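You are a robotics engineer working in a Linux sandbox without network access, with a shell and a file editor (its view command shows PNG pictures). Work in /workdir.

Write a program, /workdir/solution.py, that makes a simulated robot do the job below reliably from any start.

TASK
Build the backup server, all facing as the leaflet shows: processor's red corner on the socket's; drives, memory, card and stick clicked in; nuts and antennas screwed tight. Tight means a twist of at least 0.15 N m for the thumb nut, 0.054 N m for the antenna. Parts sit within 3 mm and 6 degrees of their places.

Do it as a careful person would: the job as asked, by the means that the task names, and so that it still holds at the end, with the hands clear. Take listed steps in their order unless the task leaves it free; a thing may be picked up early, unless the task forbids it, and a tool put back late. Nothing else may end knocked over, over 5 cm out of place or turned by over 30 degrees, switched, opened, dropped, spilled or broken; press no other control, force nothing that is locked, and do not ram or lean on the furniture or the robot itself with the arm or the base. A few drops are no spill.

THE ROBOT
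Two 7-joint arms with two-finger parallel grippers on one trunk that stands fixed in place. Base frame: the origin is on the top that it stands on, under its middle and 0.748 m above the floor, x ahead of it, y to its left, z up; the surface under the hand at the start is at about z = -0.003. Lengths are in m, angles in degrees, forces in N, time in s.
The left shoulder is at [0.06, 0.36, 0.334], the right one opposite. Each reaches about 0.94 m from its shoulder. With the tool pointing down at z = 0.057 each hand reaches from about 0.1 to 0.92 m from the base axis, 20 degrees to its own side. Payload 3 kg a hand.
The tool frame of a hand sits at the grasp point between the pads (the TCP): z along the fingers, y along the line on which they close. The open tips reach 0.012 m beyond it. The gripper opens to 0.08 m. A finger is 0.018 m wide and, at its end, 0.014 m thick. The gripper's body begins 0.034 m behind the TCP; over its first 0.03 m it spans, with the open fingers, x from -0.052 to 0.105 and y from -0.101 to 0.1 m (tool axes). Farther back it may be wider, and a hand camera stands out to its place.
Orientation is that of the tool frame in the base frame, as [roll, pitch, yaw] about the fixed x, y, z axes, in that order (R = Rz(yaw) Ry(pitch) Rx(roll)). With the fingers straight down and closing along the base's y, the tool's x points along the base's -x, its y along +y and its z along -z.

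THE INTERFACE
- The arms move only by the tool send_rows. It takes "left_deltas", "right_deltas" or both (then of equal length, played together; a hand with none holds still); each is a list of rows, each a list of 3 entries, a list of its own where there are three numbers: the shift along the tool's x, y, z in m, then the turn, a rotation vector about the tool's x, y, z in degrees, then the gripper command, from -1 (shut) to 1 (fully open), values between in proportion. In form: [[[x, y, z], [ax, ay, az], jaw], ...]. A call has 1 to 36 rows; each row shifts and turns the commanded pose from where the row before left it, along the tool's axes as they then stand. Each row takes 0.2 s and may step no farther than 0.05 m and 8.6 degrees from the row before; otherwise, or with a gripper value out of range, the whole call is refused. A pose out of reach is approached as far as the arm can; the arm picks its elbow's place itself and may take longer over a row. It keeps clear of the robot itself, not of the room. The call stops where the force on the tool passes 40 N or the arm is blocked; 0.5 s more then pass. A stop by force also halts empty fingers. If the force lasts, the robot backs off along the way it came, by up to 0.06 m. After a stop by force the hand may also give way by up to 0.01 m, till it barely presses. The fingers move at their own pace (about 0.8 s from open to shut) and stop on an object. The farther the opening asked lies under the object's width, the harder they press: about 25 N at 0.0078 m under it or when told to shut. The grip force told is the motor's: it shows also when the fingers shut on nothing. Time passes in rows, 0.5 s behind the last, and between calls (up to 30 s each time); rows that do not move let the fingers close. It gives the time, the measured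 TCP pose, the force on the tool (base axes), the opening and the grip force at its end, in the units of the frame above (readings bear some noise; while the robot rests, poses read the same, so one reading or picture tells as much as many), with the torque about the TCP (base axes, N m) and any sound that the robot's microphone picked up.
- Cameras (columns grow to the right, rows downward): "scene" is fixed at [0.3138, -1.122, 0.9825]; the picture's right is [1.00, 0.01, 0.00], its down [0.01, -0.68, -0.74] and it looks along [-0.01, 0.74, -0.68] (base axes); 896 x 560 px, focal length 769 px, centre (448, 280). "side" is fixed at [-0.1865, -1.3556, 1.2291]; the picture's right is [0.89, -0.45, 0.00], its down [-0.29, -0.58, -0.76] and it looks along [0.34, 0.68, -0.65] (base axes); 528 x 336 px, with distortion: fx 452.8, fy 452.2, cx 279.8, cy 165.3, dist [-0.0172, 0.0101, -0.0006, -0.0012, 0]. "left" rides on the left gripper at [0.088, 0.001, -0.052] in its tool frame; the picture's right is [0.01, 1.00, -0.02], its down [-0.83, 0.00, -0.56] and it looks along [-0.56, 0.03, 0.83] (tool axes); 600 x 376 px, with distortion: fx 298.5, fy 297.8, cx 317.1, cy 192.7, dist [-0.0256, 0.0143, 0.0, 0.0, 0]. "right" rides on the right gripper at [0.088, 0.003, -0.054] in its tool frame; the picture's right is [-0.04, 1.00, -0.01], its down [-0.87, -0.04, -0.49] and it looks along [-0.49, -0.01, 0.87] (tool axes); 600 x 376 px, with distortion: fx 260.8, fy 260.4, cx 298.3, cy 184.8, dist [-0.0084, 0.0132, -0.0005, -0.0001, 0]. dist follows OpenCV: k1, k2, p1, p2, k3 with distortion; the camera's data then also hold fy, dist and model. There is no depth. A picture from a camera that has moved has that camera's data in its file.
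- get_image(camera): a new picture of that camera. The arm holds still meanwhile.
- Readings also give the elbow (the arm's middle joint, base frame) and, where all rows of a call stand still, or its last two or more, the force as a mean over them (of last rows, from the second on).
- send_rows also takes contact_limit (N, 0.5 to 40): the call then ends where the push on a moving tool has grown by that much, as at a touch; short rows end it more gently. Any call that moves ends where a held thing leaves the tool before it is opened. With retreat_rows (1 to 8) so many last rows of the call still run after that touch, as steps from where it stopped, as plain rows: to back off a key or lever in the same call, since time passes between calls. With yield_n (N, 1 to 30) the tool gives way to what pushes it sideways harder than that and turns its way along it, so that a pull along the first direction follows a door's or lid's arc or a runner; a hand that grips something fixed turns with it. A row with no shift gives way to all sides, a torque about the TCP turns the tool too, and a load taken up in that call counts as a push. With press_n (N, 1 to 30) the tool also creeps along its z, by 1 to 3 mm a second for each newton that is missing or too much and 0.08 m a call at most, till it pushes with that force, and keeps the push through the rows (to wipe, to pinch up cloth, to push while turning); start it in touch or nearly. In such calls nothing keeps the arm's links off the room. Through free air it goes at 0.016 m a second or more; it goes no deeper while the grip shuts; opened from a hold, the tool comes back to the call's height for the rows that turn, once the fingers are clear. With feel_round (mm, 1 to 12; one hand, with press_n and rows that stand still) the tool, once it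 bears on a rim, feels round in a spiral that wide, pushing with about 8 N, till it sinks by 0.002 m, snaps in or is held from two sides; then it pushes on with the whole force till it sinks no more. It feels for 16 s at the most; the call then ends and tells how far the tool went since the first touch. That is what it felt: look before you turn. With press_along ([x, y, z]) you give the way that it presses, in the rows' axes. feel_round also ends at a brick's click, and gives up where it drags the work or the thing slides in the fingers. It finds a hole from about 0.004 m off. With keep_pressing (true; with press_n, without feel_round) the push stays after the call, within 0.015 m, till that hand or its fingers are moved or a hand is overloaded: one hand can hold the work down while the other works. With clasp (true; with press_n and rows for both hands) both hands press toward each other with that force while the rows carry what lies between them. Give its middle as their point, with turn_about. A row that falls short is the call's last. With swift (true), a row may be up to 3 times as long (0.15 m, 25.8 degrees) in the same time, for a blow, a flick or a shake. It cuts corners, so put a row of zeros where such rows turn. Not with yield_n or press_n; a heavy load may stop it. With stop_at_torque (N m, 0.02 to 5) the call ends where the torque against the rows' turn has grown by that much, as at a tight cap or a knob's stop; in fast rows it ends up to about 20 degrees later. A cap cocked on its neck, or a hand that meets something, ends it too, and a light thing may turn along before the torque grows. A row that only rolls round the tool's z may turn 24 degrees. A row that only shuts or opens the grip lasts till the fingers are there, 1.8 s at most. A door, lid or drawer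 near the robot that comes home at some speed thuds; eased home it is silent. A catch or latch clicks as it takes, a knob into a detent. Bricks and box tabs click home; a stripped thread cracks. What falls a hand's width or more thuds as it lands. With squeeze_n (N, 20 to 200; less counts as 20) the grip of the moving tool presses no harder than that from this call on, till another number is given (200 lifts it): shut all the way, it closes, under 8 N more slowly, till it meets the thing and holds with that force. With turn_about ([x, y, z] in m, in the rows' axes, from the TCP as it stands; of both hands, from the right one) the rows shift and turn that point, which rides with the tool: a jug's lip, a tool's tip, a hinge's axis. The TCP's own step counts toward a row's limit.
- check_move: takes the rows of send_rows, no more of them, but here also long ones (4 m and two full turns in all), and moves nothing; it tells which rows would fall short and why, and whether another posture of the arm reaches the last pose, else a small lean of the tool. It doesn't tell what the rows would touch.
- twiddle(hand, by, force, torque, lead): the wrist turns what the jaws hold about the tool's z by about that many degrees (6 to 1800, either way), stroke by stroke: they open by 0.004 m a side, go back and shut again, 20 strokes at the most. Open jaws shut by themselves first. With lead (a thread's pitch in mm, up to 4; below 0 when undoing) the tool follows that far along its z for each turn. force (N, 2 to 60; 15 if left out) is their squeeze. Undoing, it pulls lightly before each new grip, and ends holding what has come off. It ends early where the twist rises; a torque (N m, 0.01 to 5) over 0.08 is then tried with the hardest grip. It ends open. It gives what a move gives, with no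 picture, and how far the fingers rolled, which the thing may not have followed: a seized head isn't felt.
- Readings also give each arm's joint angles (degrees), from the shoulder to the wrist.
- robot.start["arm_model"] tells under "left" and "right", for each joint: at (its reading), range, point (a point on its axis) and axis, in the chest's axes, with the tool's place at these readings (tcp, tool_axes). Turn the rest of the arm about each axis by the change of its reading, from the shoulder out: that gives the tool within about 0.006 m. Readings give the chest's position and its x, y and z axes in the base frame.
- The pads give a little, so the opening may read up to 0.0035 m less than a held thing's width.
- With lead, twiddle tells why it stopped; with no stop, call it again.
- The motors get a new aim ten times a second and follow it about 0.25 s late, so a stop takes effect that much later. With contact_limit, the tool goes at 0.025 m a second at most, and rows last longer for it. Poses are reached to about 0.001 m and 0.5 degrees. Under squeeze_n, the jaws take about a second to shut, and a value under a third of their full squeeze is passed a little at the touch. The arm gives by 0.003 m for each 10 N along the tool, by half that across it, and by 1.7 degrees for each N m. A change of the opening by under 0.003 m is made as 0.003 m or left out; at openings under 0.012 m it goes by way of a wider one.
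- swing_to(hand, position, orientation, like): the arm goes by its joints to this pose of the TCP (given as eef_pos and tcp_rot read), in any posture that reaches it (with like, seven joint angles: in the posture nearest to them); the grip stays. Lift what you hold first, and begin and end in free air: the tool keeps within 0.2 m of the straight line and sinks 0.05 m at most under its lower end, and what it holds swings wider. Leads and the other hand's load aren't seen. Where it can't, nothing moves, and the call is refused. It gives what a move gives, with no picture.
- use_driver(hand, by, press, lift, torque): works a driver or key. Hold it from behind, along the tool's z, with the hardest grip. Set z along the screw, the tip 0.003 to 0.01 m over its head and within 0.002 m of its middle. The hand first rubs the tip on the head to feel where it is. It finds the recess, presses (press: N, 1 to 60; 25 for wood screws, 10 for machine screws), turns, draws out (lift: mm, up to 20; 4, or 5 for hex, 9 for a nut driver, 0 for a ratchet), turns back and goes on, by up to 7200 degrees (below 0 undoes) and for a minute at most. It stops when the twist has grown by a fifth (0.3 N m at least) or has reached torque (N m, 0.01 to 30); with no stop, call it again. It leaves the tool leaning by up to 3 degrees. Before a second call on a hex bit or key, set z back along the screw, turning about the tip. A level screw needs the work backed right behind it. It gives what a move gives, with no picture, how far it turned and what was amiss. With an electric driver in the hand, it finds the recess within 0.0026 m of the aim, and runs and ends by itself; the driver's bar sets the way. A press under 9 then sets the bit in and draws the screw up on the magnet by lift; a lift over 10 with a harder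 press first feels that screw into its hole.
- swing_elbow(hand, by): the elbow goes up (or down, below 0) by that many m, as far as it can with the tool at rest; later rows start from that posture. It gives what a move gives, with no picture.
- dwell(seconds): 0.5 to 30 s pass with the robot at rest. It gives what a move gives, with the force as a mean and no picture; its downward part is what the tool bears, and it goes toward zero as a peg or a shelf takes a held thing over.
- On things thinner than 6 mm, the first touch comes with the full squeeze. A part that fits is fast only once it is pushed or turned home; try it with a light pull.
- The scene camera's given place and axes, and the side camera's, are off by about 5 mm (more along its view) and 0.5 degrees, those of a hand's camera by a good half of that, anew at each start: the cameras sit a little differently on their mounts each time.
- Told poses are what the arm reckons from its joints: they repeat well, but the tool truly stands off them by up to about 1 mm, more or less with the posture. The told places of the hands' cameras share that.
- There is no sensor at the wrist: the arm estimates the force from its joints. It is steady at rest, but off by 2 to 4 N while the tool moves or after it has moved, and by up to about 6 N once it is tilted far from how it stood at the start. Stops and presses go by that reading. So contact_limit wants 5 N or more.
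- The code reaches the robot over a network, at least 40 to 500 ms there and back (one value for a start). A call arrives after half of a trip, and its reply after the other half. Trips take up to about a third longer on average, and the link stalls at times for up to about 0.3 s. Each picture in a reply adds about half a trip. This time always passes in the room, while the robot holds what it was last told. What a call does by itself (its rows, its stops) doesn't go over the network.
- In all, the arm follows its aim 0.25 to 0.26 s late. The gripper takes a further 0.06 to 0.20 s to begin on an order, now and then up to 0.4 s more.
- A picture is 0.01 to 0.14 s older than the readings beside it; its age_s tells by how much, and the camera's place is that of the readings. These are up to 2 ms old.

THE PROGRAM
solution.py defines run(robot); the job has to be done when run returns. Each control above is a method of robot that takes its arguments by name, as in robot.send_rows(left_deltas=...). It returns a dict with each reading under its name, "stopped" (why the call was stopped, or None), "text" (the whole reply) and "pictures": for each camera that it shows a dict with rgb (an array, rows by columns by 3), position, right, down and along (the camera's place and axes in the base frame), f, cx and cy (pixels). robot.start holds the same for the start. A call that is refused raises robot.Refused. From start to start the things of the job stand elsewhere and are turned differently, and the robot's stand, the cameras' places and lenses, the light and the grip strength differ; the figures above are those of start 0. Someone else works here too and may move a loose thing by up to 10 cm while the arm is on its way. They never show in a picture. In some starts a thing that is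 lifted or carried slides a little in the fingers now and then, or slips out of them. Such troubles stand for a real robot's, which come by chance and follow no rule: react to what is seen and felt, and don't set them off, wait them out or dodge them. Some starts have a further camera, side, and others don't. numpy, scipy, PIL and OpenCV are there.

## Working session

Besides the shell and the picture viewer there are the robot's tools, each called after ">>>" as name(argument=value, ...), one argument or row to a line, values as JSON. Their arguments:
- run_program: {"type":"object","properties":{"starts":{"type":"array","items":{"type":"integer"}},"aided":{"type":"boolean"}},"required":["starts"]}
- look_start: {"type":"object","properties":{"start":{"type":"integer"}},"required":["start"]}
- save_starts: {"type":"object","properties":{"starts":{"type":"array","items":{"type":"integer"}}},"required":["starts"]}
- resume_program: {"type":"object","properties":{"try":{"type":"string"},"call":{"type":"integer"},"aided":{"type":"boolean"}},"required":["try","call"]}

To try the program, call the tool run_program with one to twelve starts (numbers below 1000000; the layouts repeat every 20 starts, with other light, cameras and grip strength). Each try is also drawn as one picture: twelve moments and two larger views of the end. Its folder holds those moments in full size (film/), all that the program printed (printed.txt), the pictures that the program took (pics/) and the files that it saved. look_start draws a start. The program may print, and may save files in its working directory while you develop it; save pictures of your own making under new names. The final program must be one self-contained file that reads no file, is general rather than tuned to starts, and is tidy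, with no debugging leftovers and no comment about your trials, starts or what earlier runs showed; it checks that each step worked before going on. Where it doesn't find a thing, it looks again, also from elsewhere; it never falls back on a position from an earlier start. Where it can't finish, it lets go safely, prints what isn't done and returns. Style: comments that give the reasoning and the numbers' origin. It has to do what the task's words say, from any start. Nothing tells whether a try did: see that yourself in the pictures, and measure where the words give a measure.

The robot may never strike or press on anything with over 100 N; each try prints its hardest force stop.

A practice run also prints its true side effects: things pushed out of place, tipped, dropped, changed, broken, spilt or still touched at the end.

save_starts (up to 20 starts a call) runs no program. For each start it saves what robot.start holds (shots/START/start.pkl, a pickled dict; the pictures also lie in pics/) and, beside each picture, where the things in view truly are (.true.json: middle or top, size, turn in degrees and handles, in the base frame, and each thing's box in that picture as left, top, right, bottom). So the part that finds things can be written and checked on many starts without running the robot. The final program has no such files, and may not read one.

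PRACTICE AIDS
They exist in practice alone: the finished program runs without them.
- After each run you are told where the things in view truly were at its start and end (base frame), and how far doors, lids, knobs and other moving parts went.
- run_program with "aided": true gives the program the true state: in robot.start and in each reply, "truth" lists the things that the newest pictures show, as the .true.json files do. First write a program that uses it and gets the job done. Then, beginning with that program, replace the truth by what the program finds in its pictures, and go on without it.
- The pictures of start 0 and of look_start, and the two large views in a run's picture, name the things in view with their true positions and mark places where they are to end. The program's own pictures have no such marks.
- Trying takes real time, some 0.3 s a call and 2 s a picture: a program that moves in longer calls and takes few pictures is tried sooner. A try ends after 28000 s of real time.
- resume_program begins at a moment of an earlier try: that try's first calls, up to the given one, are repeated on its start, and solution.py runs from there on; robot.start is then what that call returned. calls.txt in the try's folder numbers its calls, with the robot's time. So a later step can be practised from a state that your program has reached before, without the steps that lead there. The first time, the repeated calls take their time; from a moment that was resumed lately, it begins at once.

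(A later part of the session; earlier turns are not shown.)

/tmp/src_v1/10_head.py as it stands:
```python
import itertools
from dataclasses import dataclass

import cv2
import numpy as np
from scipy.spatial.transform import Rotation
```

```bash
cd /workdir && wc -l src/* dev/*
```

```text
     6 src/10_head.py
   206 src/20_geom.py
   121 src/30_models.py
   232 src/40_vision.py
   223 src/45_find.py
   209 src/50_arm.py
   127 src/55_grip.py
   532 src/60_job.py
    60 dev/base0.py
     2 dev/build.sh
    14 dev/e1.py
    21 dev/e2.py
    26 dev/e3.py
    29 dev/e4.py
    26 dev/e5.py
    22 dev/e6.py
   113 dev/e7.py
    25 dev/e8.py
     6 dev/ed.py
    16 dev/fb2.py
    62 dev/fitboard.py
    42 dev/fitparts.py
    29 dev/geo.py
    23 dev/ik.py
     2 dev/lg.sh
    57 dev/lib.py
    17 dev/log.py
     3 dev/lr.sh
    15 dev/mont.py
    37 dev/pool_board.py
    12 dev/probes.py
    18 dev/rec.py
    20 dev/rect.py
    16 dev/rep_find.py
    23 dev/replay.py
    27 dev/slides.py
     2 dev/t.py
     9 dev/t2.py
    26 dev/t_cal.py
    25 dev/t_col.py
    22 dev/t_find.py
    20 dev/t_leaf.py
    26 dev/t_plan.py
    13 dev/tr.py
    76 dev/vis0.py
  2638 total
```

```bash
cd /workdir && cat src/10_head.py src/20_geom.py src/30_models.py
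```

```text
import itertools
from dataclasses import dataclass, replace

import cv2
import numpy as np
from scipy.spatial.transform import Rotation

# ---------------------------------------------------------------------------------------------
# Poses (4 x 4, millimetres and degrees) and shapes
# ---------------------------------------------------------------------------------------------

UP = np.array([0.0, 0.0, 1.0])


def shift(x=0.0, y=0.0, z=0.0):
    pose = np.eye(4)
    pose[:3, 3] = x, y, z
    return pose


def turn(x=0.0, y=0.0, z=0.0):
    """The turn by this rotation vector."""
    pose = np.eye(4)
    pose[:3, :3] = cv2.Rodrigues(np.radians([x, y, z]))[0]
    return pose


def inverse(pose):
    out = np.eye(4)
    out[:3, :3] = pose[:3, :3].T
    out[:3, 3] = -pose[:3, :3].T @ pose[:3, 3]
    return out


def apply(pose, points):
    return np.asarray(points, float) @ pose[:3, :3].T + pose[:3, 3]


def rotvec(pose):
    return Rotation.from_matrix(pose[:3, :3]).as_rotvec(degrees=True)


def nudged(pose, step, about):
    """The pose shifted by step[:3] and turned by step[3:6] round a point, in the outer axes."""
    return shift(*(about + step[:3])) @ turn(*step[3:6]) @ shift(*-about) @ pose


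def spun(pose, angle):
    """The pose turned where it is, about the vertical."""
    return nudged(pose, np.r_[0, 0, 0, angle * UP], pose[:3, 3])


def apart(one, other):
    """The distance and the angle between two poses."""
    step = inverse(one) @ other
    return np.array([length(step[:3, 3]), length(rotvec(step))])


def yaw_of(pose):
    return np.degrees(np.arctan2(pose[1, 0], pose[0, 0]))


def lean_of(pose):
    return np.degrees(np.arccos(np.clip(pose[2, 2], -1, 1)))


def wrap(angle, period=360.0):
    return (angle + period / 2) % period - period / 2


def length(vector):
    return np.linalg.norm(vector, axis=-1)


def unit(vector):
    return vector / (length(vector)[..., None] + 1e-12)


def oblong(x, y, dx, dy, z):
    return np.array([[x + a * dx / 2, y + b * dy / 2, z] for a, b in ((-1, -1), (1, -1), (1, 1), (-1, 1))])


def ring(x, y, diameter, z, corners=24):
    angle = np.arange(corners) * 2 * np.pi / corners
    return np.c_[x + diameter / 2 * np.cos(angle), y + diameter / 2 * np.sin(angle), np.full(corners, z)]


class Piece:
    """A convex prism between two loops, or (without the lower loop) a flat mark on a face.

    `edges` names those that show well in a picture: t(op), s(ides), b(ottom).
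    """

    def __init__(self, lower, upper, edges='tsb', at=np.eye(4)):
        self.upper = apply(at, upper)
        self.lower = None if lower is None else apply(at, lower)
        self.edges = edges
        self.normal = at[:3, 2]
        self.round = len(upper) > 8
        if lower is not None:
            self.sides = unit(np.cross(np.roll(self.lower, -1, 0) - self.lower, self.upper - self.lower))

    def lines(self):
        """Each edge as (start, end, normal of one face, of the other, whether it is a crease)."""
        count = len(self.upper)
        for i in range(count):
            j = (i + 1) % count
            side = self.normal if self.lower is None else self.sides[i]
            if 't' in self.edges:
                yield self.upper[i], self.upper[j], self.normal, side, True
            if self.lower is not None and 'b' in self.edges:
                yield self.lower[i], self.lower[j], -self.normal, side, True
            if self.lower is not None and 's' in self.edges:
                yield self.lower[i], self.upper[i], self.sides[i - 1], side, not self.round

    def frame(self):
        """Points at most 6 mm apart on all edges: two convex pieces cannot meet between them."""
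        lower, upper = (loop[::3 if self.round else 1] for loop in (self.lower, self.upper))
        ends = zip(np.vstack([lower, upper, lower]), np.vstack([np.roll(lower, 1, 0), np.roll(upper, 1, 0), upper]))
        return np.vstack([np.linspace(a, b, int(length(b - a) / 6) + 1, endpoint=False) for a, b in ends])

    def planes(self):
        """Rows (n, d) with n . x < d inside; a third of a round piece's sides is enough for that."""
        pick = slice(None, None, 3 if self.round else 1)
        normals = np.vstack([self.normal, -self.normal, self.sides[pick]])
        points = np.vstack([self.upper[0], self.lower[0], self.lower[pick]])
        return np.c_[normals, (normals * points).sum(1)]


def block(x, y, dx, dy, z0, z1, *more, **named):
    return Piece(oblong(x, y, dx, dy, z0), oblong(x, y, dx, dy, z1), *more, **named)


def rod(x, y, d0, d1, z0, z1, *more, **named):
    return Piece(ring(x, y, d0, z0), ring(x, y, d1, z1), *more, **named)


def mark(loop, *more, **named):
    return Piece(None, loop, *more, **named)


class Shape:
    """Pieces, with points along their edges to look for in pictures."""

    def __init__(self, pieces, spacing=2.0):
        self.pieces = pieces
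        rows = []
        for a, b, one, other, crease in (line for piece in pieces for line in piece.lines()):
            count = max(1, round(length(b - a) / spacing))
            for part in (np.arange(count) + 1) / (count + 1):
                rows.append(np.r_[a + (b - a) * part, unit(b - a), one, other, crease, length(b - a) / count])
        rows = np.array(rows).reshape(-1, 14)
        self.points, self.along, self.one, self.other = (rows[:, i:i + 3] for i in (0, 3, 6, 9))
        self.crease, self.share = rows[:, 12] > 0, rows[:, 13]
        planes = [piece.planes() for piece in pieces if piece.lower is not None]
        self.planes = np.vstack(planes)
        self.first = np.cumsum([0] + [len(p) for p in planes[:-1]])
        self.corners = np.vstack([loop for p in pieces if p.lower is not None for loop in (p.lower, p.upper)])
        self.frame = np.vstack([piece.frame() for piece in pieces if piece.lower is not None])
        self.low, self.high = self.corners.min(0), self.corners.max(0)
        self.middle, self.radius = (self.low + self.high) / 2, length(self.high - self.low) / 2

    def distance(self, points):
        """How far each point is outside; beside an edge it is somewhat farther than that."""
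        outside = points @ self.planes[:, :3].T - self.planes[:, 3]
        return np.maximum.reduceat(outside, self.first, axis=-1).min(-1)

    def hides(self, points, eye):
        """Whether a piece lies between each point and the eye (all in the shape's frame)."""
        outside = points @ self.planes[:, :3].T - self.planes[:, 3]
        closing = outside - (self.planes[:, :3] @ eye - self.planes[:, 3])
        crossing = outside / np.where(np.abs(closing) < 1e-9, 1e-9, closing)
        enters = np.maximum.reduceat(np.where(closing > -1e-9, crossing, 0), self.first, axis=1)
        leaves = np.minimum.reduceat(np.where(closing > -1e-9, 1, crossing), self.first, axis=1)
        return (np.maximum(enters, 0) < np.minimum(leaves, 1)).any(1)


class Body:
    """A shape of some size at some pose."""

    def __init__(self, shape, pose, scale=1.0):
        self.shape, self.pose, self.scale = shape, pose, scale

    def at(self, pose):
        return Body(self.shape, pose, self.scale)

    def world(self, points):
        return apply(self.pose, np.asarray(points, float) * self.scale)

    def local(self, points):
        return apply(inverse(self.pose), points) / self.scale

    @property
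    def middle(self):
        return self.world(self.shape.middle)

    @property
    def corners(self):
        return self.world(self.shape.corners)

    def hides(self, points, eye):
        return self.shape.hides(self.local(points), self.local(eye))

    def distance(self, points):
        return self.shape.distance(self.local(points)) * self.scale

    def gap(self, other):
        """The free room between two bodies; beyond 30 mm only roughly."""
        rough = length(self.middle - other.middle) - self.shape.radius * self.scale - other.shape.radius * other.scale
        if rough > 30:
            return rough
        return min(a.distance(b.world(b.shape.frame)).min() for a, b in ((self, other), (other, self)))


# ---------------------------------------------------------------------------------------------
# The kit. Sizes are those of the parts at a tray length of 280 mm; the common scale is measured.
# A part stands on its origin, is thinnest along its y, and shows its label or chip towards -y.
# ---------------------------------------------------------------------------------------------

FRONT = turn(x=90)                  # lays a drawing in (x, height) on a part's front
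BACK = turn(z=180) @ FRONT
SOCKET = (-83, -36)
STUDS = [(-119, -36), (-47, -36)]
POSTS = [(36, 68), (116, 68)]
MEMORY_SLOTS = [(-83, 54), (-83, 24)]
BAYS = [(34, -4), (62, -4), (90, -4), (118, -4)]
CARD_SLOT, CELL_SLOT, STICK_SLOT = (-12, 40), (-12, -50), (76, -66)
PRINT_TOP = 19


def slot(place, outer, mouth, top, edges):
    return [block(*place, *outer, PRINT_TOP, top, edges=edges), mark(oblong(*place, *mouth, top))]


def server_pieces():
    pieces = [block(0, 0, 280, 174, 0, 16, edges=''), block(0, 0, 270, 164, 16, PRINT_TOP, edges='t'),
              block(76, -4, 107.6, 81.7, PRINT_TOP, 56, edges='ts'),
              block(*SOCKET, 47.4, 47.4, PRINT_TOP, 23, edges='b')]
    pieces += [mark(oblong(*bay, 10.5, 71, 56)) for bay in BAYS]
    for place in MEMORY_SLOTS:
        pieces += slot(place, (77, 12), (68.6, 3.6), 29, 'tsb')
    pieces += slot(CARD_SLOT, (12, 63), (3.7, 54.7), 29, 'ts')
    pieces += slot(CELL_SLOT, (11.8, 29), (4.2, 21.2), 28, 'ts')
    pieces += slot(STICK_SLOT, (19, 11.4), (12.6, 5), 32, 'ts')
    for angle in (0, 90, 180, 270):
        corner = shift(*SOCKET) @ turn(z=angle)
        pieces += [block(side * 18, 21.5, 11.5, 4.4, 23, 26.5, edges='', at=corner) for side in (-1, 1)]
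        wall = [(23.7, 23.7), (12.2, 23.7), (12.2, 19.3), (19.3, 19.3), (19.3, 12.2), (23.7, 12.2)]
        pieces.append(mark([(x, y, 26.5) for x, y in wall], at=corner))
    for stud, post in zip(STUDS, POSTS):
        pieces += [rod(*stud, 5, 5, PRINT_TOP, 80, edges=''), rod(*post, 10, 5, PRINT_TOP, 39, edges='')]
    return pieces


SERVER = Shape(server_pieces(), 3.0)
TRAY = Shape(SERVER.pieces[:2])

# An A3 sheet that leans back by 30 degrees, with the dark view from above in its lowest row.
LEAN_BACK = turn(z=-90) @ turn(x=60)
LEAFLET = Shape([block(0, 148.5, 420, 297, -4, 0, 't', LEAN_BACK), mark(oblong(119, 46, 112, 70, 0), at=LEAN_BACK)], 6)
MAT, PEDESTAL = 8, 17               # what the parts stand on, over the table


@dataclass(eq=False)
class Kind:
    """A sort of part."""

    name: str
    shape: Shape
    colour: str             # by which it stands out ...
    depths: tuple           # ... this far under its top
    places: list            # of its seats on the server
    yaw: float              # on the server, as the leaflet shows it
    period: int             # the turn after which it looks the same
    rim: float              # the height of its bottom where it first meets its seat,
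    floor: float            # and where it is home
    tips: float             # how far over its bottom the fingertips stay, clear of holder and seat
    headings: int           # the hand can take it at each multiple of this turn
    clicks: bool = False
    tight: float = 0.0      # the twist in N m that the task asks of a screwed part
    front: tuple = ()       # two points that tell how it faces: the first is the redder one


PROCESSOR = Kind(
    'processor', Shape([block(0, 0, 37.5, 37.5, 0, 2, 'b'), block(0, 0, 35, 35, 2, 5.5, 't')]),
    'steel', (0.5,), [SOCKET], yaw=0, period=360, rim=26.5, floor=23, tips=0.4,
    headings=90, front=((-13.5, -13.5, 5.8), (-4, -4, 5.8)))
MEMORY = Kind(
    'memory module', Shape([block(0, 0, 68, 3, 0, 32), *(mark(oblong(x, 19.8, 12.2, 14.5, 1.6), at=face)
                                                         for x in (-24, -8, 8, 24) for face in (FRONT, BACK))], 3),
    'teal', (1.5,), MEMORY_SLOTS, yaw=0, period=180, rim=29, floor=21, tips=13,
    headings=90, clicks=True)
CARD = Kind(
    'network card', Shape([block(0, 0, 54, 3, 0, 48), block(0, 27, 25.5, 23, 1.5, 4, 't', FRONT)]),
    'red', (3,), [CARD_SLOT], yaw=90, period=360, rim=29, floor=21, tips=27,
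    headings=90, clicks=True, front=((20, -1.8, 30), (0, -4.3, 30)))
CELL = Kind(
    'coin cell', Shape([rod(0, 10, 20, 20, -1.6, 1.6, at=FRONT)]),
    'steel', (1.5,), [CELL_SLOT], yaw=90, period=180, rim=28, floor=20.5, tips=10.5, headings=180)
HEAT_SINK = Kind(
    'heat sink', Shape([block(0, 0, 88, 48, 0, 4), *(mark(ring(x, 0, 6.8, 4, 12)) for x in (-36, 36)),
                        *(block(4.8 * k, 0, 2, 48, 4, 28, 'ts' if abs(k) == 5 else 't') for k in range(-5, 6))], 4),
    'steel', (24.5,), [SOCKET], yaw=0, period=180, rim=80, floor=28.5, tips=8, headings=180)
FAN = Kind(
    'cooling fan', Shape([block(0, 0, 88, 50, 0, 12), mark(ring(0, 0, 44.4, 12)), mark(ring(0, 0, 18, 11.6)),
                          *(mark(ring(x, 0, 7, 12, 12)) for x in (-36, 36))], 3),
    'black', (1,), [SOCKET], yaw=0, period=180, rim=80, floor=56.5, tips=2, headings=180)
NUT = Kind(
    'thumb nut', Shape([rod(0, 0, 22, 22, 4, 16), rod(0, 0, 12, 12, 0, 4, 'sb'), mark(ring(0, 0, 5.5, 16, 12))]),
    'yellow', (2,), STUDS, yaw=0, period=30, rim=80, floor=68.5, tips=3,
    headings=30, tight=0.15)
ANTENNA = Kind(
    'antenna', Shape([rod(0, 0, 12, 8, 14, 100, 'ts'), rod(0, 0, 12, 12, 0, 14, 'sb')], 4),
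    'black', (8, 60), POSTS, yaw=0, period=30, rim=39, floor=30.3, tips=78,
    headings=30, tight=0.054)
STICK = Kind(
    'boot stick', Shape([block(0, 0, 17.2, 7.4, 13, 51.5), block(0, 0, 12, 4.5, 0, 13, 'sb')]),
    'yellow', (4,), [STICK_SLOT], yaw=0, period=180, rim=32, floor=21, tips=38,
    headings=90, clicks=True)
DRIVE = Kind(
    'hard drive', Shape([block(0, 0, 70, 9.5, 0, 100), mark(oblong(0, 68, 58, 48, 4.8), at=FRONT)], 3),
    'steel', (1,), BAYS, yaw=90, period=360, rim=56, floor=20.5, tips=80,
    headings=90, clicks=True, front=((0, -5.1, 87), (0, -5.1, 96)))
LEAFLET_ORDER = [PROCESSOR, MEMORY, CARD, CELL, HEAT_SINK, FAN, NUT, ANTENNA, STICK, DRIVE]
PLAINEST_FIRST = [FAN, HEAT_SINK, MEMORY, DRIVE, CARD, STICK, ANTENNA, PROCESSOR, NUT, CELL]

# The hand in the tool's frame (a finger from its pad outwards), and its camera in its own.
TIP = 12
FINGER = Shape([block(0, 7, 18, 14, -6, TIP), Piece(oblong(0, 20, 21, 12, -22), oblong(0, 10, 18, 8, -6)),
                block(0, 16, 21, 20, -36, -22)])
PALM = Shape([Piece(oblong(0, 0, 62, 206, -105), oblong(0, 0, 38, 200, -34)), block(-36, 0, 32, 34, -82, -49),
              rod(0, 0, 96, 96, -270, -105), block(0, 0, 40, 190, -150, -105)])
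CAMERA = Shape([block(0, 0, 28, 28, -26, 2), block(0, 45, 10, 62, -20, -8)])
```

```bash
cd /workdir && cat src/40_vision.py src/45_find.py
```

```text
# ---------------------------------------------------------------------------------------------
# Pictures, and fitting shapes to the edges in them
# ---------------------------------------------------------------------------------------------

# Hues drift by some 20 degrees, so a colour is only a direction among the logarithms of R, G and B.
COLOURS = {'red': (1, -0.8, -0.2), 'teal': (-1, 0.7, 0.3), 'green': (-0.7, 1, -0.3), 'yellow': (0.3, 0.7, -1),
           'steel': (-1.1, -0.7, 2), 'warm': (1.2, 0.8, -2), 'black': (-0.3, -0.3, 0)}


def ramp(value, zero, one):
    return np.clip((value - zero) / (one - zero), 0, 1)


class Mount:
    """Where a camera sits on its hand: as told, and the error of that once it is measured."""

    def __init__(self):
        self.readings, self.told, self.error = [], np.eye(4), np.eye(4)
        self.white = np.full(3, 130.0)

    def note(self, reading):
        """The tool's angles are told to 0.1 degrees only, so the mean of many readings is kept."""
        if len(self.readings) < 12:
            self.readings.append(reading)
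            self.told = shift(*np.median(self.readings, axis=0)[:3, 3])
            self.told[:3, :3] = Rotation.from_matrix(np.array(self.readings)[:, :3, :3]).mean().as_matrix()

    @property
    def pose(self):
        return self.told @ self.error


def fingers(tool, width):
    return [Body(FINGER, tool @ turn(z=angle) @ shift(y=width / 2)) for angle in (0, 180)]


def sample(image, pixels, how=cv2.INTER_CUBIC):
    pixels = np.float32(pixels)
    return cv2.remap(image, pixels[..., 0], pixels[..., 1], how, borderMode=cv2.BORDER_REPLICATE)


class View:
    """A hand camera's picture, freed of distortion; what the fingers cover is not valid."""

    def __init__(self, picture, mount, tool, width):
        self.mount = mount
        self.focal = np.array([picture['f'], picture.get('fy', picture['f'])])
        self.centre = np.array([picture['cx'], picture['cy']]) - 0.5    # told from the pixel's corner
        lens = np.array([[self.focal[0], 0, self.centre[0]], [0, self.focal[1], self.centre[1]], [0, 0, 1]])
        size = picture['rgb'].shape[1::-1]
        u, v = cv2.initUndistortRectifyMap(lens, np.float64(picture.get('dist', np.zeros(5))), None, lens, size,
                                           cv2.CV_32FC1)
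        plain = sample(np.float32(picture['rgb']), np.dstack([u, v]), cv2.INTER_LANCZOS4)
        self.rgb = cv2.GaussianBlur(plain.clip(0, 255), (0, 0), 0.6)
        self.valid = np.pad(((u > 3) & (v > 3) & (u < size[0] - 4) & (v < size[1] - 4))[3:-3, 3:-3], 3)
        self.told = shift(*1000 * np.asarray(picture['position']))
        self.told[:3, :3] = Rotation.from_matrix(np.c_[picture['right'], picture['down'], picture['along']]).as_matrix()
        self.slack = np.eye(4)          # what the arm's reckoning is off by in this one posture
        self.load = []                  # what the hand carries hides a part of the picture, too
        mount.note(inverse(tool) @ self.told)
        covered = np.zeros(self.valid.shape, np.uint8)
        for finger in fingers(self.tool, width):
            for corners in finger.world(FINGER.corners).reshape(-1, 8, 3):
                cv2.fillConvexPoly(covered, cv2.convexHull(np.int32(self.pixels(corners).clip(-5e3, 5e3))), 1)
        self.valid &= cv2.dilate(covered, np.ones((11, 11), np.uint8)) == 0

    @property
    def camera(self):
        return self.told @ self.mount.error @ self.slack

    @property
    def eye(self):
        return self.camera[:3, 3]

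    @property
    def tool(self):
        return self.told @ inverse(self.mount.told)

    def pixels(self, points):
        seen = apply(inverse(self.camera), points)
        return seen[..., :2] / np.maximum(seen[..., 2:], 1e-3) * self.focal + self.centre

    def index(self, pixels):
        whole = np.clip(np.round(pixels), 0, np.array(self.valid.shape[::-1]) - 1).astype(int)
        return whole[..., 1], whole[..., 0]

    def tint(self, pixels, colour):
        """How much of that colour the picture has at the pixels: 0 for white."""
        rgb = sample(self.rgb, pixels, cv2.INTER_LINEAR) + 8        # keeps the grain out of the dark
        return np.maximum(np.log(rgb / np.float32(self.mount.white + 8)) @ np.float32(COLOURS[colour]), -1)

    def sees(self, points, others=()):
        """Which points lie in the picture and behind none of the others."""
        seen = self.valid[self.index(self.pixels(points))]
        for body in (*self.load, *others):
            if seen.any():
                seen[seen] = ~body.hides(points[seen], self.eye)
        return seen

    def outline(self, body, others=()):
        """The numbers of the body's edge points that show here."""
        shape = body.shape
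        towards = unit(body.local(self.eye) - shape.points)
        one, other = (towards * shape.one).sum(1), (towards * shape.other).sum(1)
        shown = np.flatnonzero(np.where(shape.crease, np.maximum(one, other) > 0.1, (one > 0) != (other > 0)))
        lifted = body.world(shape.points[shown] + 0.5 * (shape.one[shown] + shape.other[shown]))
        return shown[self.sees(lifted, [body, *others])]


class Edges:
    """What one picture shows across a body's outline, up to `reach` pixels to either side.

    For each point and each offset, `place` is the offset of the picture's edge next to it and
    `trust` (0 to 1) says how distinct that edge is.
    """

    def __init__(self, view, body, shown, reach):
        shape = body.shape
        points = body.world(shape.points[shown])
        pixels = view.pixels(points)
        along = view.pixels(body.world(shape.points[shown] + shape.along[shown])) - pixels
        self.share = np.minimum(length(along) * shape.share[shown] / 3, 1)      # 3 pixels make one measure
        along = unit(along)
        across = along[:, ::-1] * [-1, 1]
        offsets = np.arange(-2 * reach - 2, 2 * reach + 3) / 2
        strip = pixels[:, None] + offsets[:, None] * across[:, None]
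        colour = sum(sample(view.rgb, strip + step * along[:, None]) for step in (-1.2, 0, 1.2)) / 3
        slope = length(colour[:, 2:] - colour[:, :-2])
        before, here, after = slope[:, :-2], slope[:, 1:-1], slope[:, 2:]
        offsets = offsets[2:-2]
        place = offsets + 0.25 * np.clip((before - after) / (before - 2 * here + after - 1e-6), -1, 1)
        strength = here / (3 + 0.06 * colour[:, 2:-2].mean(2))                  # against grain and shading
        trust = (here >= before) * (here > after) * strength ** 2 / (strength ** 2 + 1)
        trust *= view.valid[view.index(strip[:, 2:-2])]
        nearness = np.float32(1 / (1 + (offsets[:, None] - offsets) ** 2))
        best = (trust[:, None, :] * nearness).argmax(2)
        self.place, self.trust = np.take_along_axis(place, best, 1), np.take_along_axis(trust, best, 1)
        # Pixels across the edge for each mm, degree or unit of scale of the body or the camera.
        seen = apply(inverse(view.camera), points)
        pull = np.c_[across * view.focal, -(across * view.focal * seen[:, :2]).sum(1) / seen[:, 2]] / seen[:, 2:]
        self.by_camera = -np.c_[pull, np.radians(np.cross(seen, pull))]
        pull, lever = pull @ view.camera[:3, :3].T, points - body.pose[:3, 3]
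        self.by_body = np.c_[pull, np.radians(np.cross(lever, pull)), (pull * lever).sum(1)]


def edges_of(body, views, others, reach):
    shown = [view.outline(body, others) for view in views]
    return [Edges(view, body, numbers, reach) for view, numbers in zip(views, shown) if len(numbers)]


def best_step(edges, ways, reach, tries):
    """The sum of the `ways` (rows of 7, one standard deviation each) that lays the outline on edges.

    Like edges lie side by side (fins, slots), so the robust fit starts from many random sums.
    """
    place, trust, share, moves = (np.concatenate([getattr(e, name) for e in edges])
                                  for name in ('place', 'trust', 'share', 'by_body'))
    moves = moves @ ways.T
    count, free = moves.shape
    squares = (moves[:, :, None] * moves[:, None, :]).reshape(count, -1)
    steps = np.random.default_rng(0).normal(size=(tries, free)) * np.linspace(0, 1.2, tries)[:, None] ** 0.3
    for width in (3, 2, 2, 1.5, 1.5, 1, 1, 1):
        offsets = steps @ moves.T
        at = np.arange(count), np.clip(np.round(2 * (offsets + reach)), 0, 4 * reach).astype(int)
        weight = share * trust[at] / (1 + ((place[at] - offsets) / width) ** 2) ** 2
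        stiffness = (weight @ squares).reshape(-1, free, free) + np.eye(free)
        steps = np.linalg.solve(stiffness, ((weight * place[at]) @ moves)[..., None])[..., 0]
    best = (weight.sum(1) - 0.5 * (steps ** 2).sum(1)).argmax()
    return steps[best] @ ways, weight[best].sum() / (share.sum() + 5)      # a few points prove little


def leeway(place=0.0, height=0.0, lean=0.0, yaw=0.0, scale=0.0):
    return np.diag([place, place, height, lean, lean, yaw, scale])


def fit(body, views, ways, others=(), tries=60):
    """The body moved onto the pictures' edges, and the share of its outline that they bear out."""
    rough = edges_of(body, views, others, 1)
    if not rough:
        return body, 0.0
    doubt = np.percentile(length(np.vstack([e.by_body for e in rough]) @ ways.T), 90)
    score = 0.0
    for reach, count in ((int(min(3 + 2.5 * doubt, 20)), tries), (3, 1), (3, 1)):
        edges = edges_of(body, views, others, reach)
        if not edges:
            return body, 0.0
        step, score = best_step(edges, ways, reach, count)
        body = Body(body.shape, nudged(body.pose, step, body.pose[:3, 3]), body.scale * (1 + step[6]))
    return body, score


def calibrate(server, views, ways):
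    """Fit the server's pose and scale together with the errors of the cameras' mounts.

    The mounts are told some 3 mm and 0.3 degrees off, far more than a slot's play. Each picture is
    first laid on the server by itself; the joint fit then hands that slack over to the mounts.
    """
    mounts = list(dict.fromkeys(view.mount for view in views))
    scores = []
    for view in views:
        alone, score = fit(server, [view], ways, tries=200)
        view.slack = view.slack @ inverse(view.camera) @ server.pose @ inverse(alone.pose) @ view.camera
        scores.append(score)
    used = [view for view, score in zip(views, scores) if score > 0.65 * np.median(scores)]
    first = 7 + 6 * len(mounts)
    for loose in (8, 4, 2, 1, 1, 1, 1, 1):
        errors = [mount.error for mount in mounts] + [view.slack for view in used]
        state = np.concatenate([np.zeros(7)] + [np.r_[error[:3, 3], rotvec(error)] for error in errors])
        spread = np.r_[10, 10, 10, 1e-3, 1e-3, 5, 0.05, np.tile(np.repeat([3, 0.5], 3), len(mounts)),
                       np.tile(np.repeat([0.25, 0.05], 3), len(used)) * loose]
        stiffness, load = np.diag(spread ** -2), -state / spread ** 2
        for number, view in enumerate(used):
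            for edges in edges_of(server, [view], (), 2):
                off = edges.place[:, 4]
                weight = edges.share * edges.trust[:, 4] / (1 + off ** 2) ** 2
                moves = np.c_[edges.by_body, edges.by_camera, edges.by_camera]
                at = np.r_[:7, 7 + 6 * mounts.index(view.mount) + np.r_[:6], first + 6 * number + np.r_[:6]]
                stiffness[np.ix_(at, at)] += moves.T @ (moves * weight[:, None])
                load[at] += moves.T @ (weight * off)
        step = np.linalg.solve(stiffness, load)
        server = Body(SERVER, nudged(server.pose, step, server.pose[:3, 3]), server.scale * (1 + step[6]))
        changes = [shift(*change[:3]) @ turn(*change[3:]) for change in step[7:].reshape(-1, 6)]
        for mount, change in zip(mounts, changes):
            mount.error = mount.error @ change
        for view, change in zip(used, changes[len(mounts):]):
            view.slack = view.slack @ change
    for view in views:
        view.slack = np.eye(4)
    return server


# ---------------------------------------------------------------------------------------------
# Finding things
# ---------------------------------------------------------------------------------------------

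WORK_AREA = (40, 680, -640, 640)        # x and y of the table in front of the robot
LIKELY, SURE = 0.32, 0.55               # shares of an outline: clutter bears out a quarter of any
MAP_STEP = 2                            # about a pixel and a half in the survey


def level(area, z, step=MAP_STEP):
    x, y = np.meshgrid(np.arange(area[0], area[1] + 1, step), np.arange(area[2], area[3] + 1, step))
    return np.dstack([x, y, np.full(x.shape, float(z))])


def area_round(point, reach):
    return point[0] - reach, point[0] + reach, point[1] - reach, point[1] + reach


def read_map(values, area, points):
    return sample(values, (points[..., :2] - area[::2]) / MAP_STEP, cv2.INTER_LINEAR)


def turned_pattern(pattern, yaw):
    middle = (len(pattern) - 1) / 2
    return cv2.warpAffine(np.float32(pattern), cv2.getRotationMatrix2D((middle, middle), -yaw, 1), pattern.shape)


def overlay(views, grid, colour):
    """How much of the colour the pictures agree on at the grid's points, and where two or more see."""
    pixels = [view.pixels(grid) for view in views]
    valid = np.array([view.valid[view.index(at)] for view, at in zip(views, pixels)])
    tints = np.array([view.tint(at, colour) for view, at in zip(views, pixels)])
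    count = np.float32(np.maximum(valid.sum(0), 1))
    mean = (valid * tints).sum(0) / count
    return mean - 0.7 * np.sqrt((valid * (tints - mean) ** 2).sum(0) / count), count > 1


def find_server(views):
    """The server, to some 4 mm: the bare green of its board is looked for in a map from above."""
    grid = level((0, 640, -440, 440), PRINT_TOP - 4, 4)
    green = np.float32(ramp(overlay(views, grid, 'green')[0], -0.1, 0.4))
    points, sky, tried = level((-180, 180) * 2, 0, 4).reshape(-1, 3), 1e4 * UP, []
    for scale in (0.93, 0.97, 1.01, 1.05):
        under, over = (SERVER.hides(points / scale + (PRINT_TOP + up) * UP, sky).reshape(91, 91) for up in (-1, 1))
        for yaw in range(0, 360, 2):
            match = cv2.matchTemplate(green, turned_pattern(under & ~over, yaw), cv2.TM_CCOEFF_NORMED)
            _, score, _, (column, row) = cv2.minMaxLoc(match)
            tried.append((score, *grid[row + 45, column + 45, :2], yaw, scale))
    _, x, y, yaw, scale = max(tried)
    return Body(SERVER, shift(x, y, -4) @ turn(z=yaw), scale)


def find_leaflet(views, table):
    """The leaflet, which the hands must keep clear of, by the two dark pictures in its lowest row."""
    strip = level((-400, 400, 4, 96), 0, 4)
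    x, y, _ = np.moveaxis(level((-200, 200, 4, 96), 0, 4), 2, 0)
    dark = np.float32((abs(x - 119) < 56) & (abs(y - 46) < 35) | (abs(x + 42) / 60 + abs(y - 50) / 36 < 1))
    tried = []
    for ahead, yaw in itertools.product(range(400, 680, 10), range(-20, 21, 5)):
        pose = shift(ahead, 0, table) @ turn(z=yaw)
        match = cv2.matchTemplate(overlay(views, apply(pose @ LEAN_BACK, strip), 'black')[0], dark, cv2.TM_CCOEFF_NORMED)
        tried.append((match.max(), pose @ shift(y=200 - 4 * match.argmax())))
    return fit(Body(LEAFLET, max(tried, key=lambda pair: pair[0])[1]), views, leeway(6, 2, 0, 3))[0]


def balance(server, views):
    """Take the tops of the memory slots as each camera's white."""
    spots = server.world([(x + dx, y + dy, MEMORY.rim + 0.2)
                          for x, y in MEMORY_SLOTS for dx in range(-30, 31, 10) for dy in (-4, 4)])
    for mount in {view.mount for view in views}:
        colours = [view.rgb[view.index(view.pixels(spots[view.sees(spots, [server])]))]
                   for view in views if view.mount is mount]
        mount.white = np.median(np.vstack(colours + [mount.white]), axis=0)


def find_ground(views, server):
    """A map of the work area: 1 on table and mats, 0 on the trays, the leaflet and the robot.

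    Table and mats are pale and warm. Patches of that under 20 mm do not count, and holes in it under
    140 mm are what stands there.
    """
    grid = level(WORK_AREA, server.pose[2, 3] + MAT / 2)
    warm, seen = overlay(views, grid, 'warm')
    usual = np.median(warm[seen])
    bare = seen & (warm > min(0.35 * usual, 0.25)) & (warm < usual + 1.3) | (Body(TRAY, server.pose, 1.1).distance(grid) < 10)
    small, large = (cv2.getStructuringElement(cv2.MORPH_ELLIPSE, (size // MAP_STEP + 1,) * 2) for size in (20, 140))
    _, patches = cv2.connectedComponents(cv2.morphologyEx(np.uint8(bare), cv2.MORPH_OPEN, small))
    wide = (patches > 0) & (np.bincount(patches.flat)[patches] * MAP_STEP ** 2 > 120 ** 2)
    return cv2.morphologyEx(np.pad(np.uint8(wide), 40), cv2.MORPH_CLOSE, large)[40:-40, 40:-40]


def guesses(body, colour, depths, views, area, weight):
    """Likely places of the body (shifted level and turned about the vertical), with their contrast.

    A point on the body has its colour from all sides; a point in the air beside it only from some.
    So the pictures are laid over each other in planes some `depths` under its top, and these maps
    are searched for its cross-sections. They have to stand out to both sides, as no mere edge does.
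    """
    top, reach = body.corners[:, 2].max(), length(body.corners[:, :2]).max()
    places, half = level(area, 0), MAP_STEP * int(reach / MAP_STEP + 6)
    yaws = np.arange(0, 180, np.degrees(1.5 * MAP_STEP / reach))
    match = np.zeros((len(yaws), 2, *places.shape[:2]), np.float32)
    for depth in depths:
        agreed, seen = overlay(views, level(area, top - depth), colour)
        weight = weight * cv2.erode(np.uint8(seen), np.ones((7, 7)))
        around = level((-half, half) * 2, top - depth)
        outside = body.distance(around) / MAP_STEP
        inner, rim = ramp(outside, 0.5, -0.5), (outside > 1) & (outside < 4)
        for j, side in enumerate((rim & (around[..., 1] >= 0), rim & (around[..., 1] <= 0))):
            for i, yaw in enumerate(yaws):
                match[i, j] += cv2.filter2D(agreed, -1, turned_pattern(inner / inner.sum() - side / side.sum(), yaw))
    match = match.min(1) * np.float32(weight / len(depths))
    best, found = match.max(0), []
    for i, j in np.argwhere((best == cv2.dilate(best, np.ones((9, 9)))) & (best > 0.15)):
        pose = shift(*places[i, j]) @ turn(z=yaws[match[:, i, j].argmax()])
        on, off = (read_map(agreed, area, apply(pose, around[None, zone]))
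                   for zone in (inner > 0.9 * inner.max(), (outside > 2.5) & (outside < 5.5)))
        contrast = min(best[i, j], on.mean() - np.percentile(off, 88))
        if contrast > 0.08:
            found.append((body.at(pose @ body.pose), contrast))
    return found


def resting(kind, scale, attitude, z):
    """A part in that attitude, with its middle over the origin and its lowest point at z."""
    body = Body(kind.shape, attitude, scale)
    return body.at(shift(*-body.middle[:2], z - body.corners[:, 2].min()) @ attitude)


def stands_free(body, others):
    """Whether the body is neither in nor under another. Any bluish edge could pass for the cell."""
    margin = 6 if body.shape is CELL.shape else -1
    return not any(body.gap(other) < margin or other.hides(body.middle[None], 1e4 * UP)[0] for other in others)


def search(kind, views, area, server, ground, known, lying=False):
    """Parts of that kind in the area, apart from the known bodies, as (merit, body), the best first.

    Colour proposes them, and their edges have to bear them out.
    """
    table = server.pose[2, 3]
    weight = read_map(ground, WORK_AREA, level(area, 0))
    floors = (0, MAT, PEDESTAL) if kind is PROCESSOR else (0, MAT)
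    attitudes, depths = ((FRONT, BACK), (3 if kind.tight else 1,)) if lying else ((np.eye(4),), kind.depths)
    proposed = [guess for floor in floors for attitude in attitudes for guess in guesses(
        resting(kind, server.scale, attitude, table + floor * server.scale), kind.colour, depths, views, area, weight)]
    free = (guess for guess in sorted(proposed, key=lambda guess: -guess[1]) if stands_free(guess[0], known))
    found = []
    for body, contrast in itertools.islice(free, (4 + 2 * len(kind.places)) * len(floors)):
        body, score = fit(body, views, leeway(1.5, 0.4, 0.2, 120 / kind.shape.radius), known, 20)
        found.append((score * np.sqrt(min(contrast / 0.3, 1)), body))
        body.note = contrast, score #dev
    return sorted(found, key=lambda pair: -pair[0])


def faced(kind, body, views, others):
    """The body turned so that its red corner, chip or label lies where the pictures show it."""
    def evidence(turned):
        points = turned.world(kind.front)
        seen = [view.tint(view.pixels(points[None]), 'red')[0] @ [1, -1]
                for view in views if view.sees(points, [turned, *others]).all()
                and (kind is PROCESSOR or unit(view.eye - points[0]) @ turned.pose[:3, 1] < -0.2)]
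        return np.median(seen) if seen else 0.22        # a mark shows 0.5 or more, a plain face nothing

    if not kind.front:
        return body
    turns = range(0, 360, 90 if kind is PROCESSOR else 180)
    faced.note = [round(float(evidence(body.at(body.pose @ turn(z=angle)))), 2) for angle in turns] #dev
    return max((body.at(body.pose @ turn(z=angle)) for angle in turns), key=evidence)


class Part:
    def __init__(self, kind):
        self.kind = kind
        self.body = None            # None while it is not found
        self.last_seen = None
        self.seat = None            # its pose on the server, once it has entered its seat
        self.home = False
        self.passed_over = 0

    def lose(self):
        self.last_seen, self.body, self.seat = self.body.middle, None, None


class Scene:
    """What is known of the things on the table."""

    def __init__(self):
        self.server = self.leaflet = self.ground = None
        self.other_hand = []        # while it holds out a part
        self.parts = [Part(kind) for kind in PLAINEST_FIRST for _ in kind.places]

    def bodies(self, *but):
        found = [part.body for part in self.parts if part not in but] + [self.server, self.leaflet] + self.other_hand
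        return [body for body in found if body is not None and body not in but]

    def room(self, bodies, but=None):
        return min((one.gap(other) for one in bodies for other in self.bodies(but)), default=np.inf)

    def seat(self, kind, place, angle):
        return shift(*np.r_[place, kind.floor] * self.server.scale) @ turn(z=kind.yaw + angle)

    def put_server(self, server):
        self.server = server
        for part in self.parts:
            if part.seat is not None:
                part.body = part.body.at(server.pose @ part.seat)

    def find_missing(self, views, area):
        for kind in PLAINEST_FIRST:
            upright = lying = None
            for part in [part for part in self.parts if part.kind is kind and part.body is None]:
                known = self.bodies()
                upright = upright or search(kind, views, area, self.server, self.ground, known)
                found = [pair for pair in upright if stands_free(pair[1], known)]
                if not found or found[0][0] < SURE:
                    lying = lying or search(kind, views, area, self.server, self.ground, known, lying=True)
                    found += [pair for pair in lying if stands_free(pair[1], known)]
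                merit, body = max(found, key=lambda pair: pair[0], default=(0, None))
                if merit > LIKELY:
                    part.body = faced(kind, body, views, known)
                log('  found', kind.name, round(merit, 2), part.body and (np.array(body.note), true_error(part)), quiet=merit > .45) #dev
```

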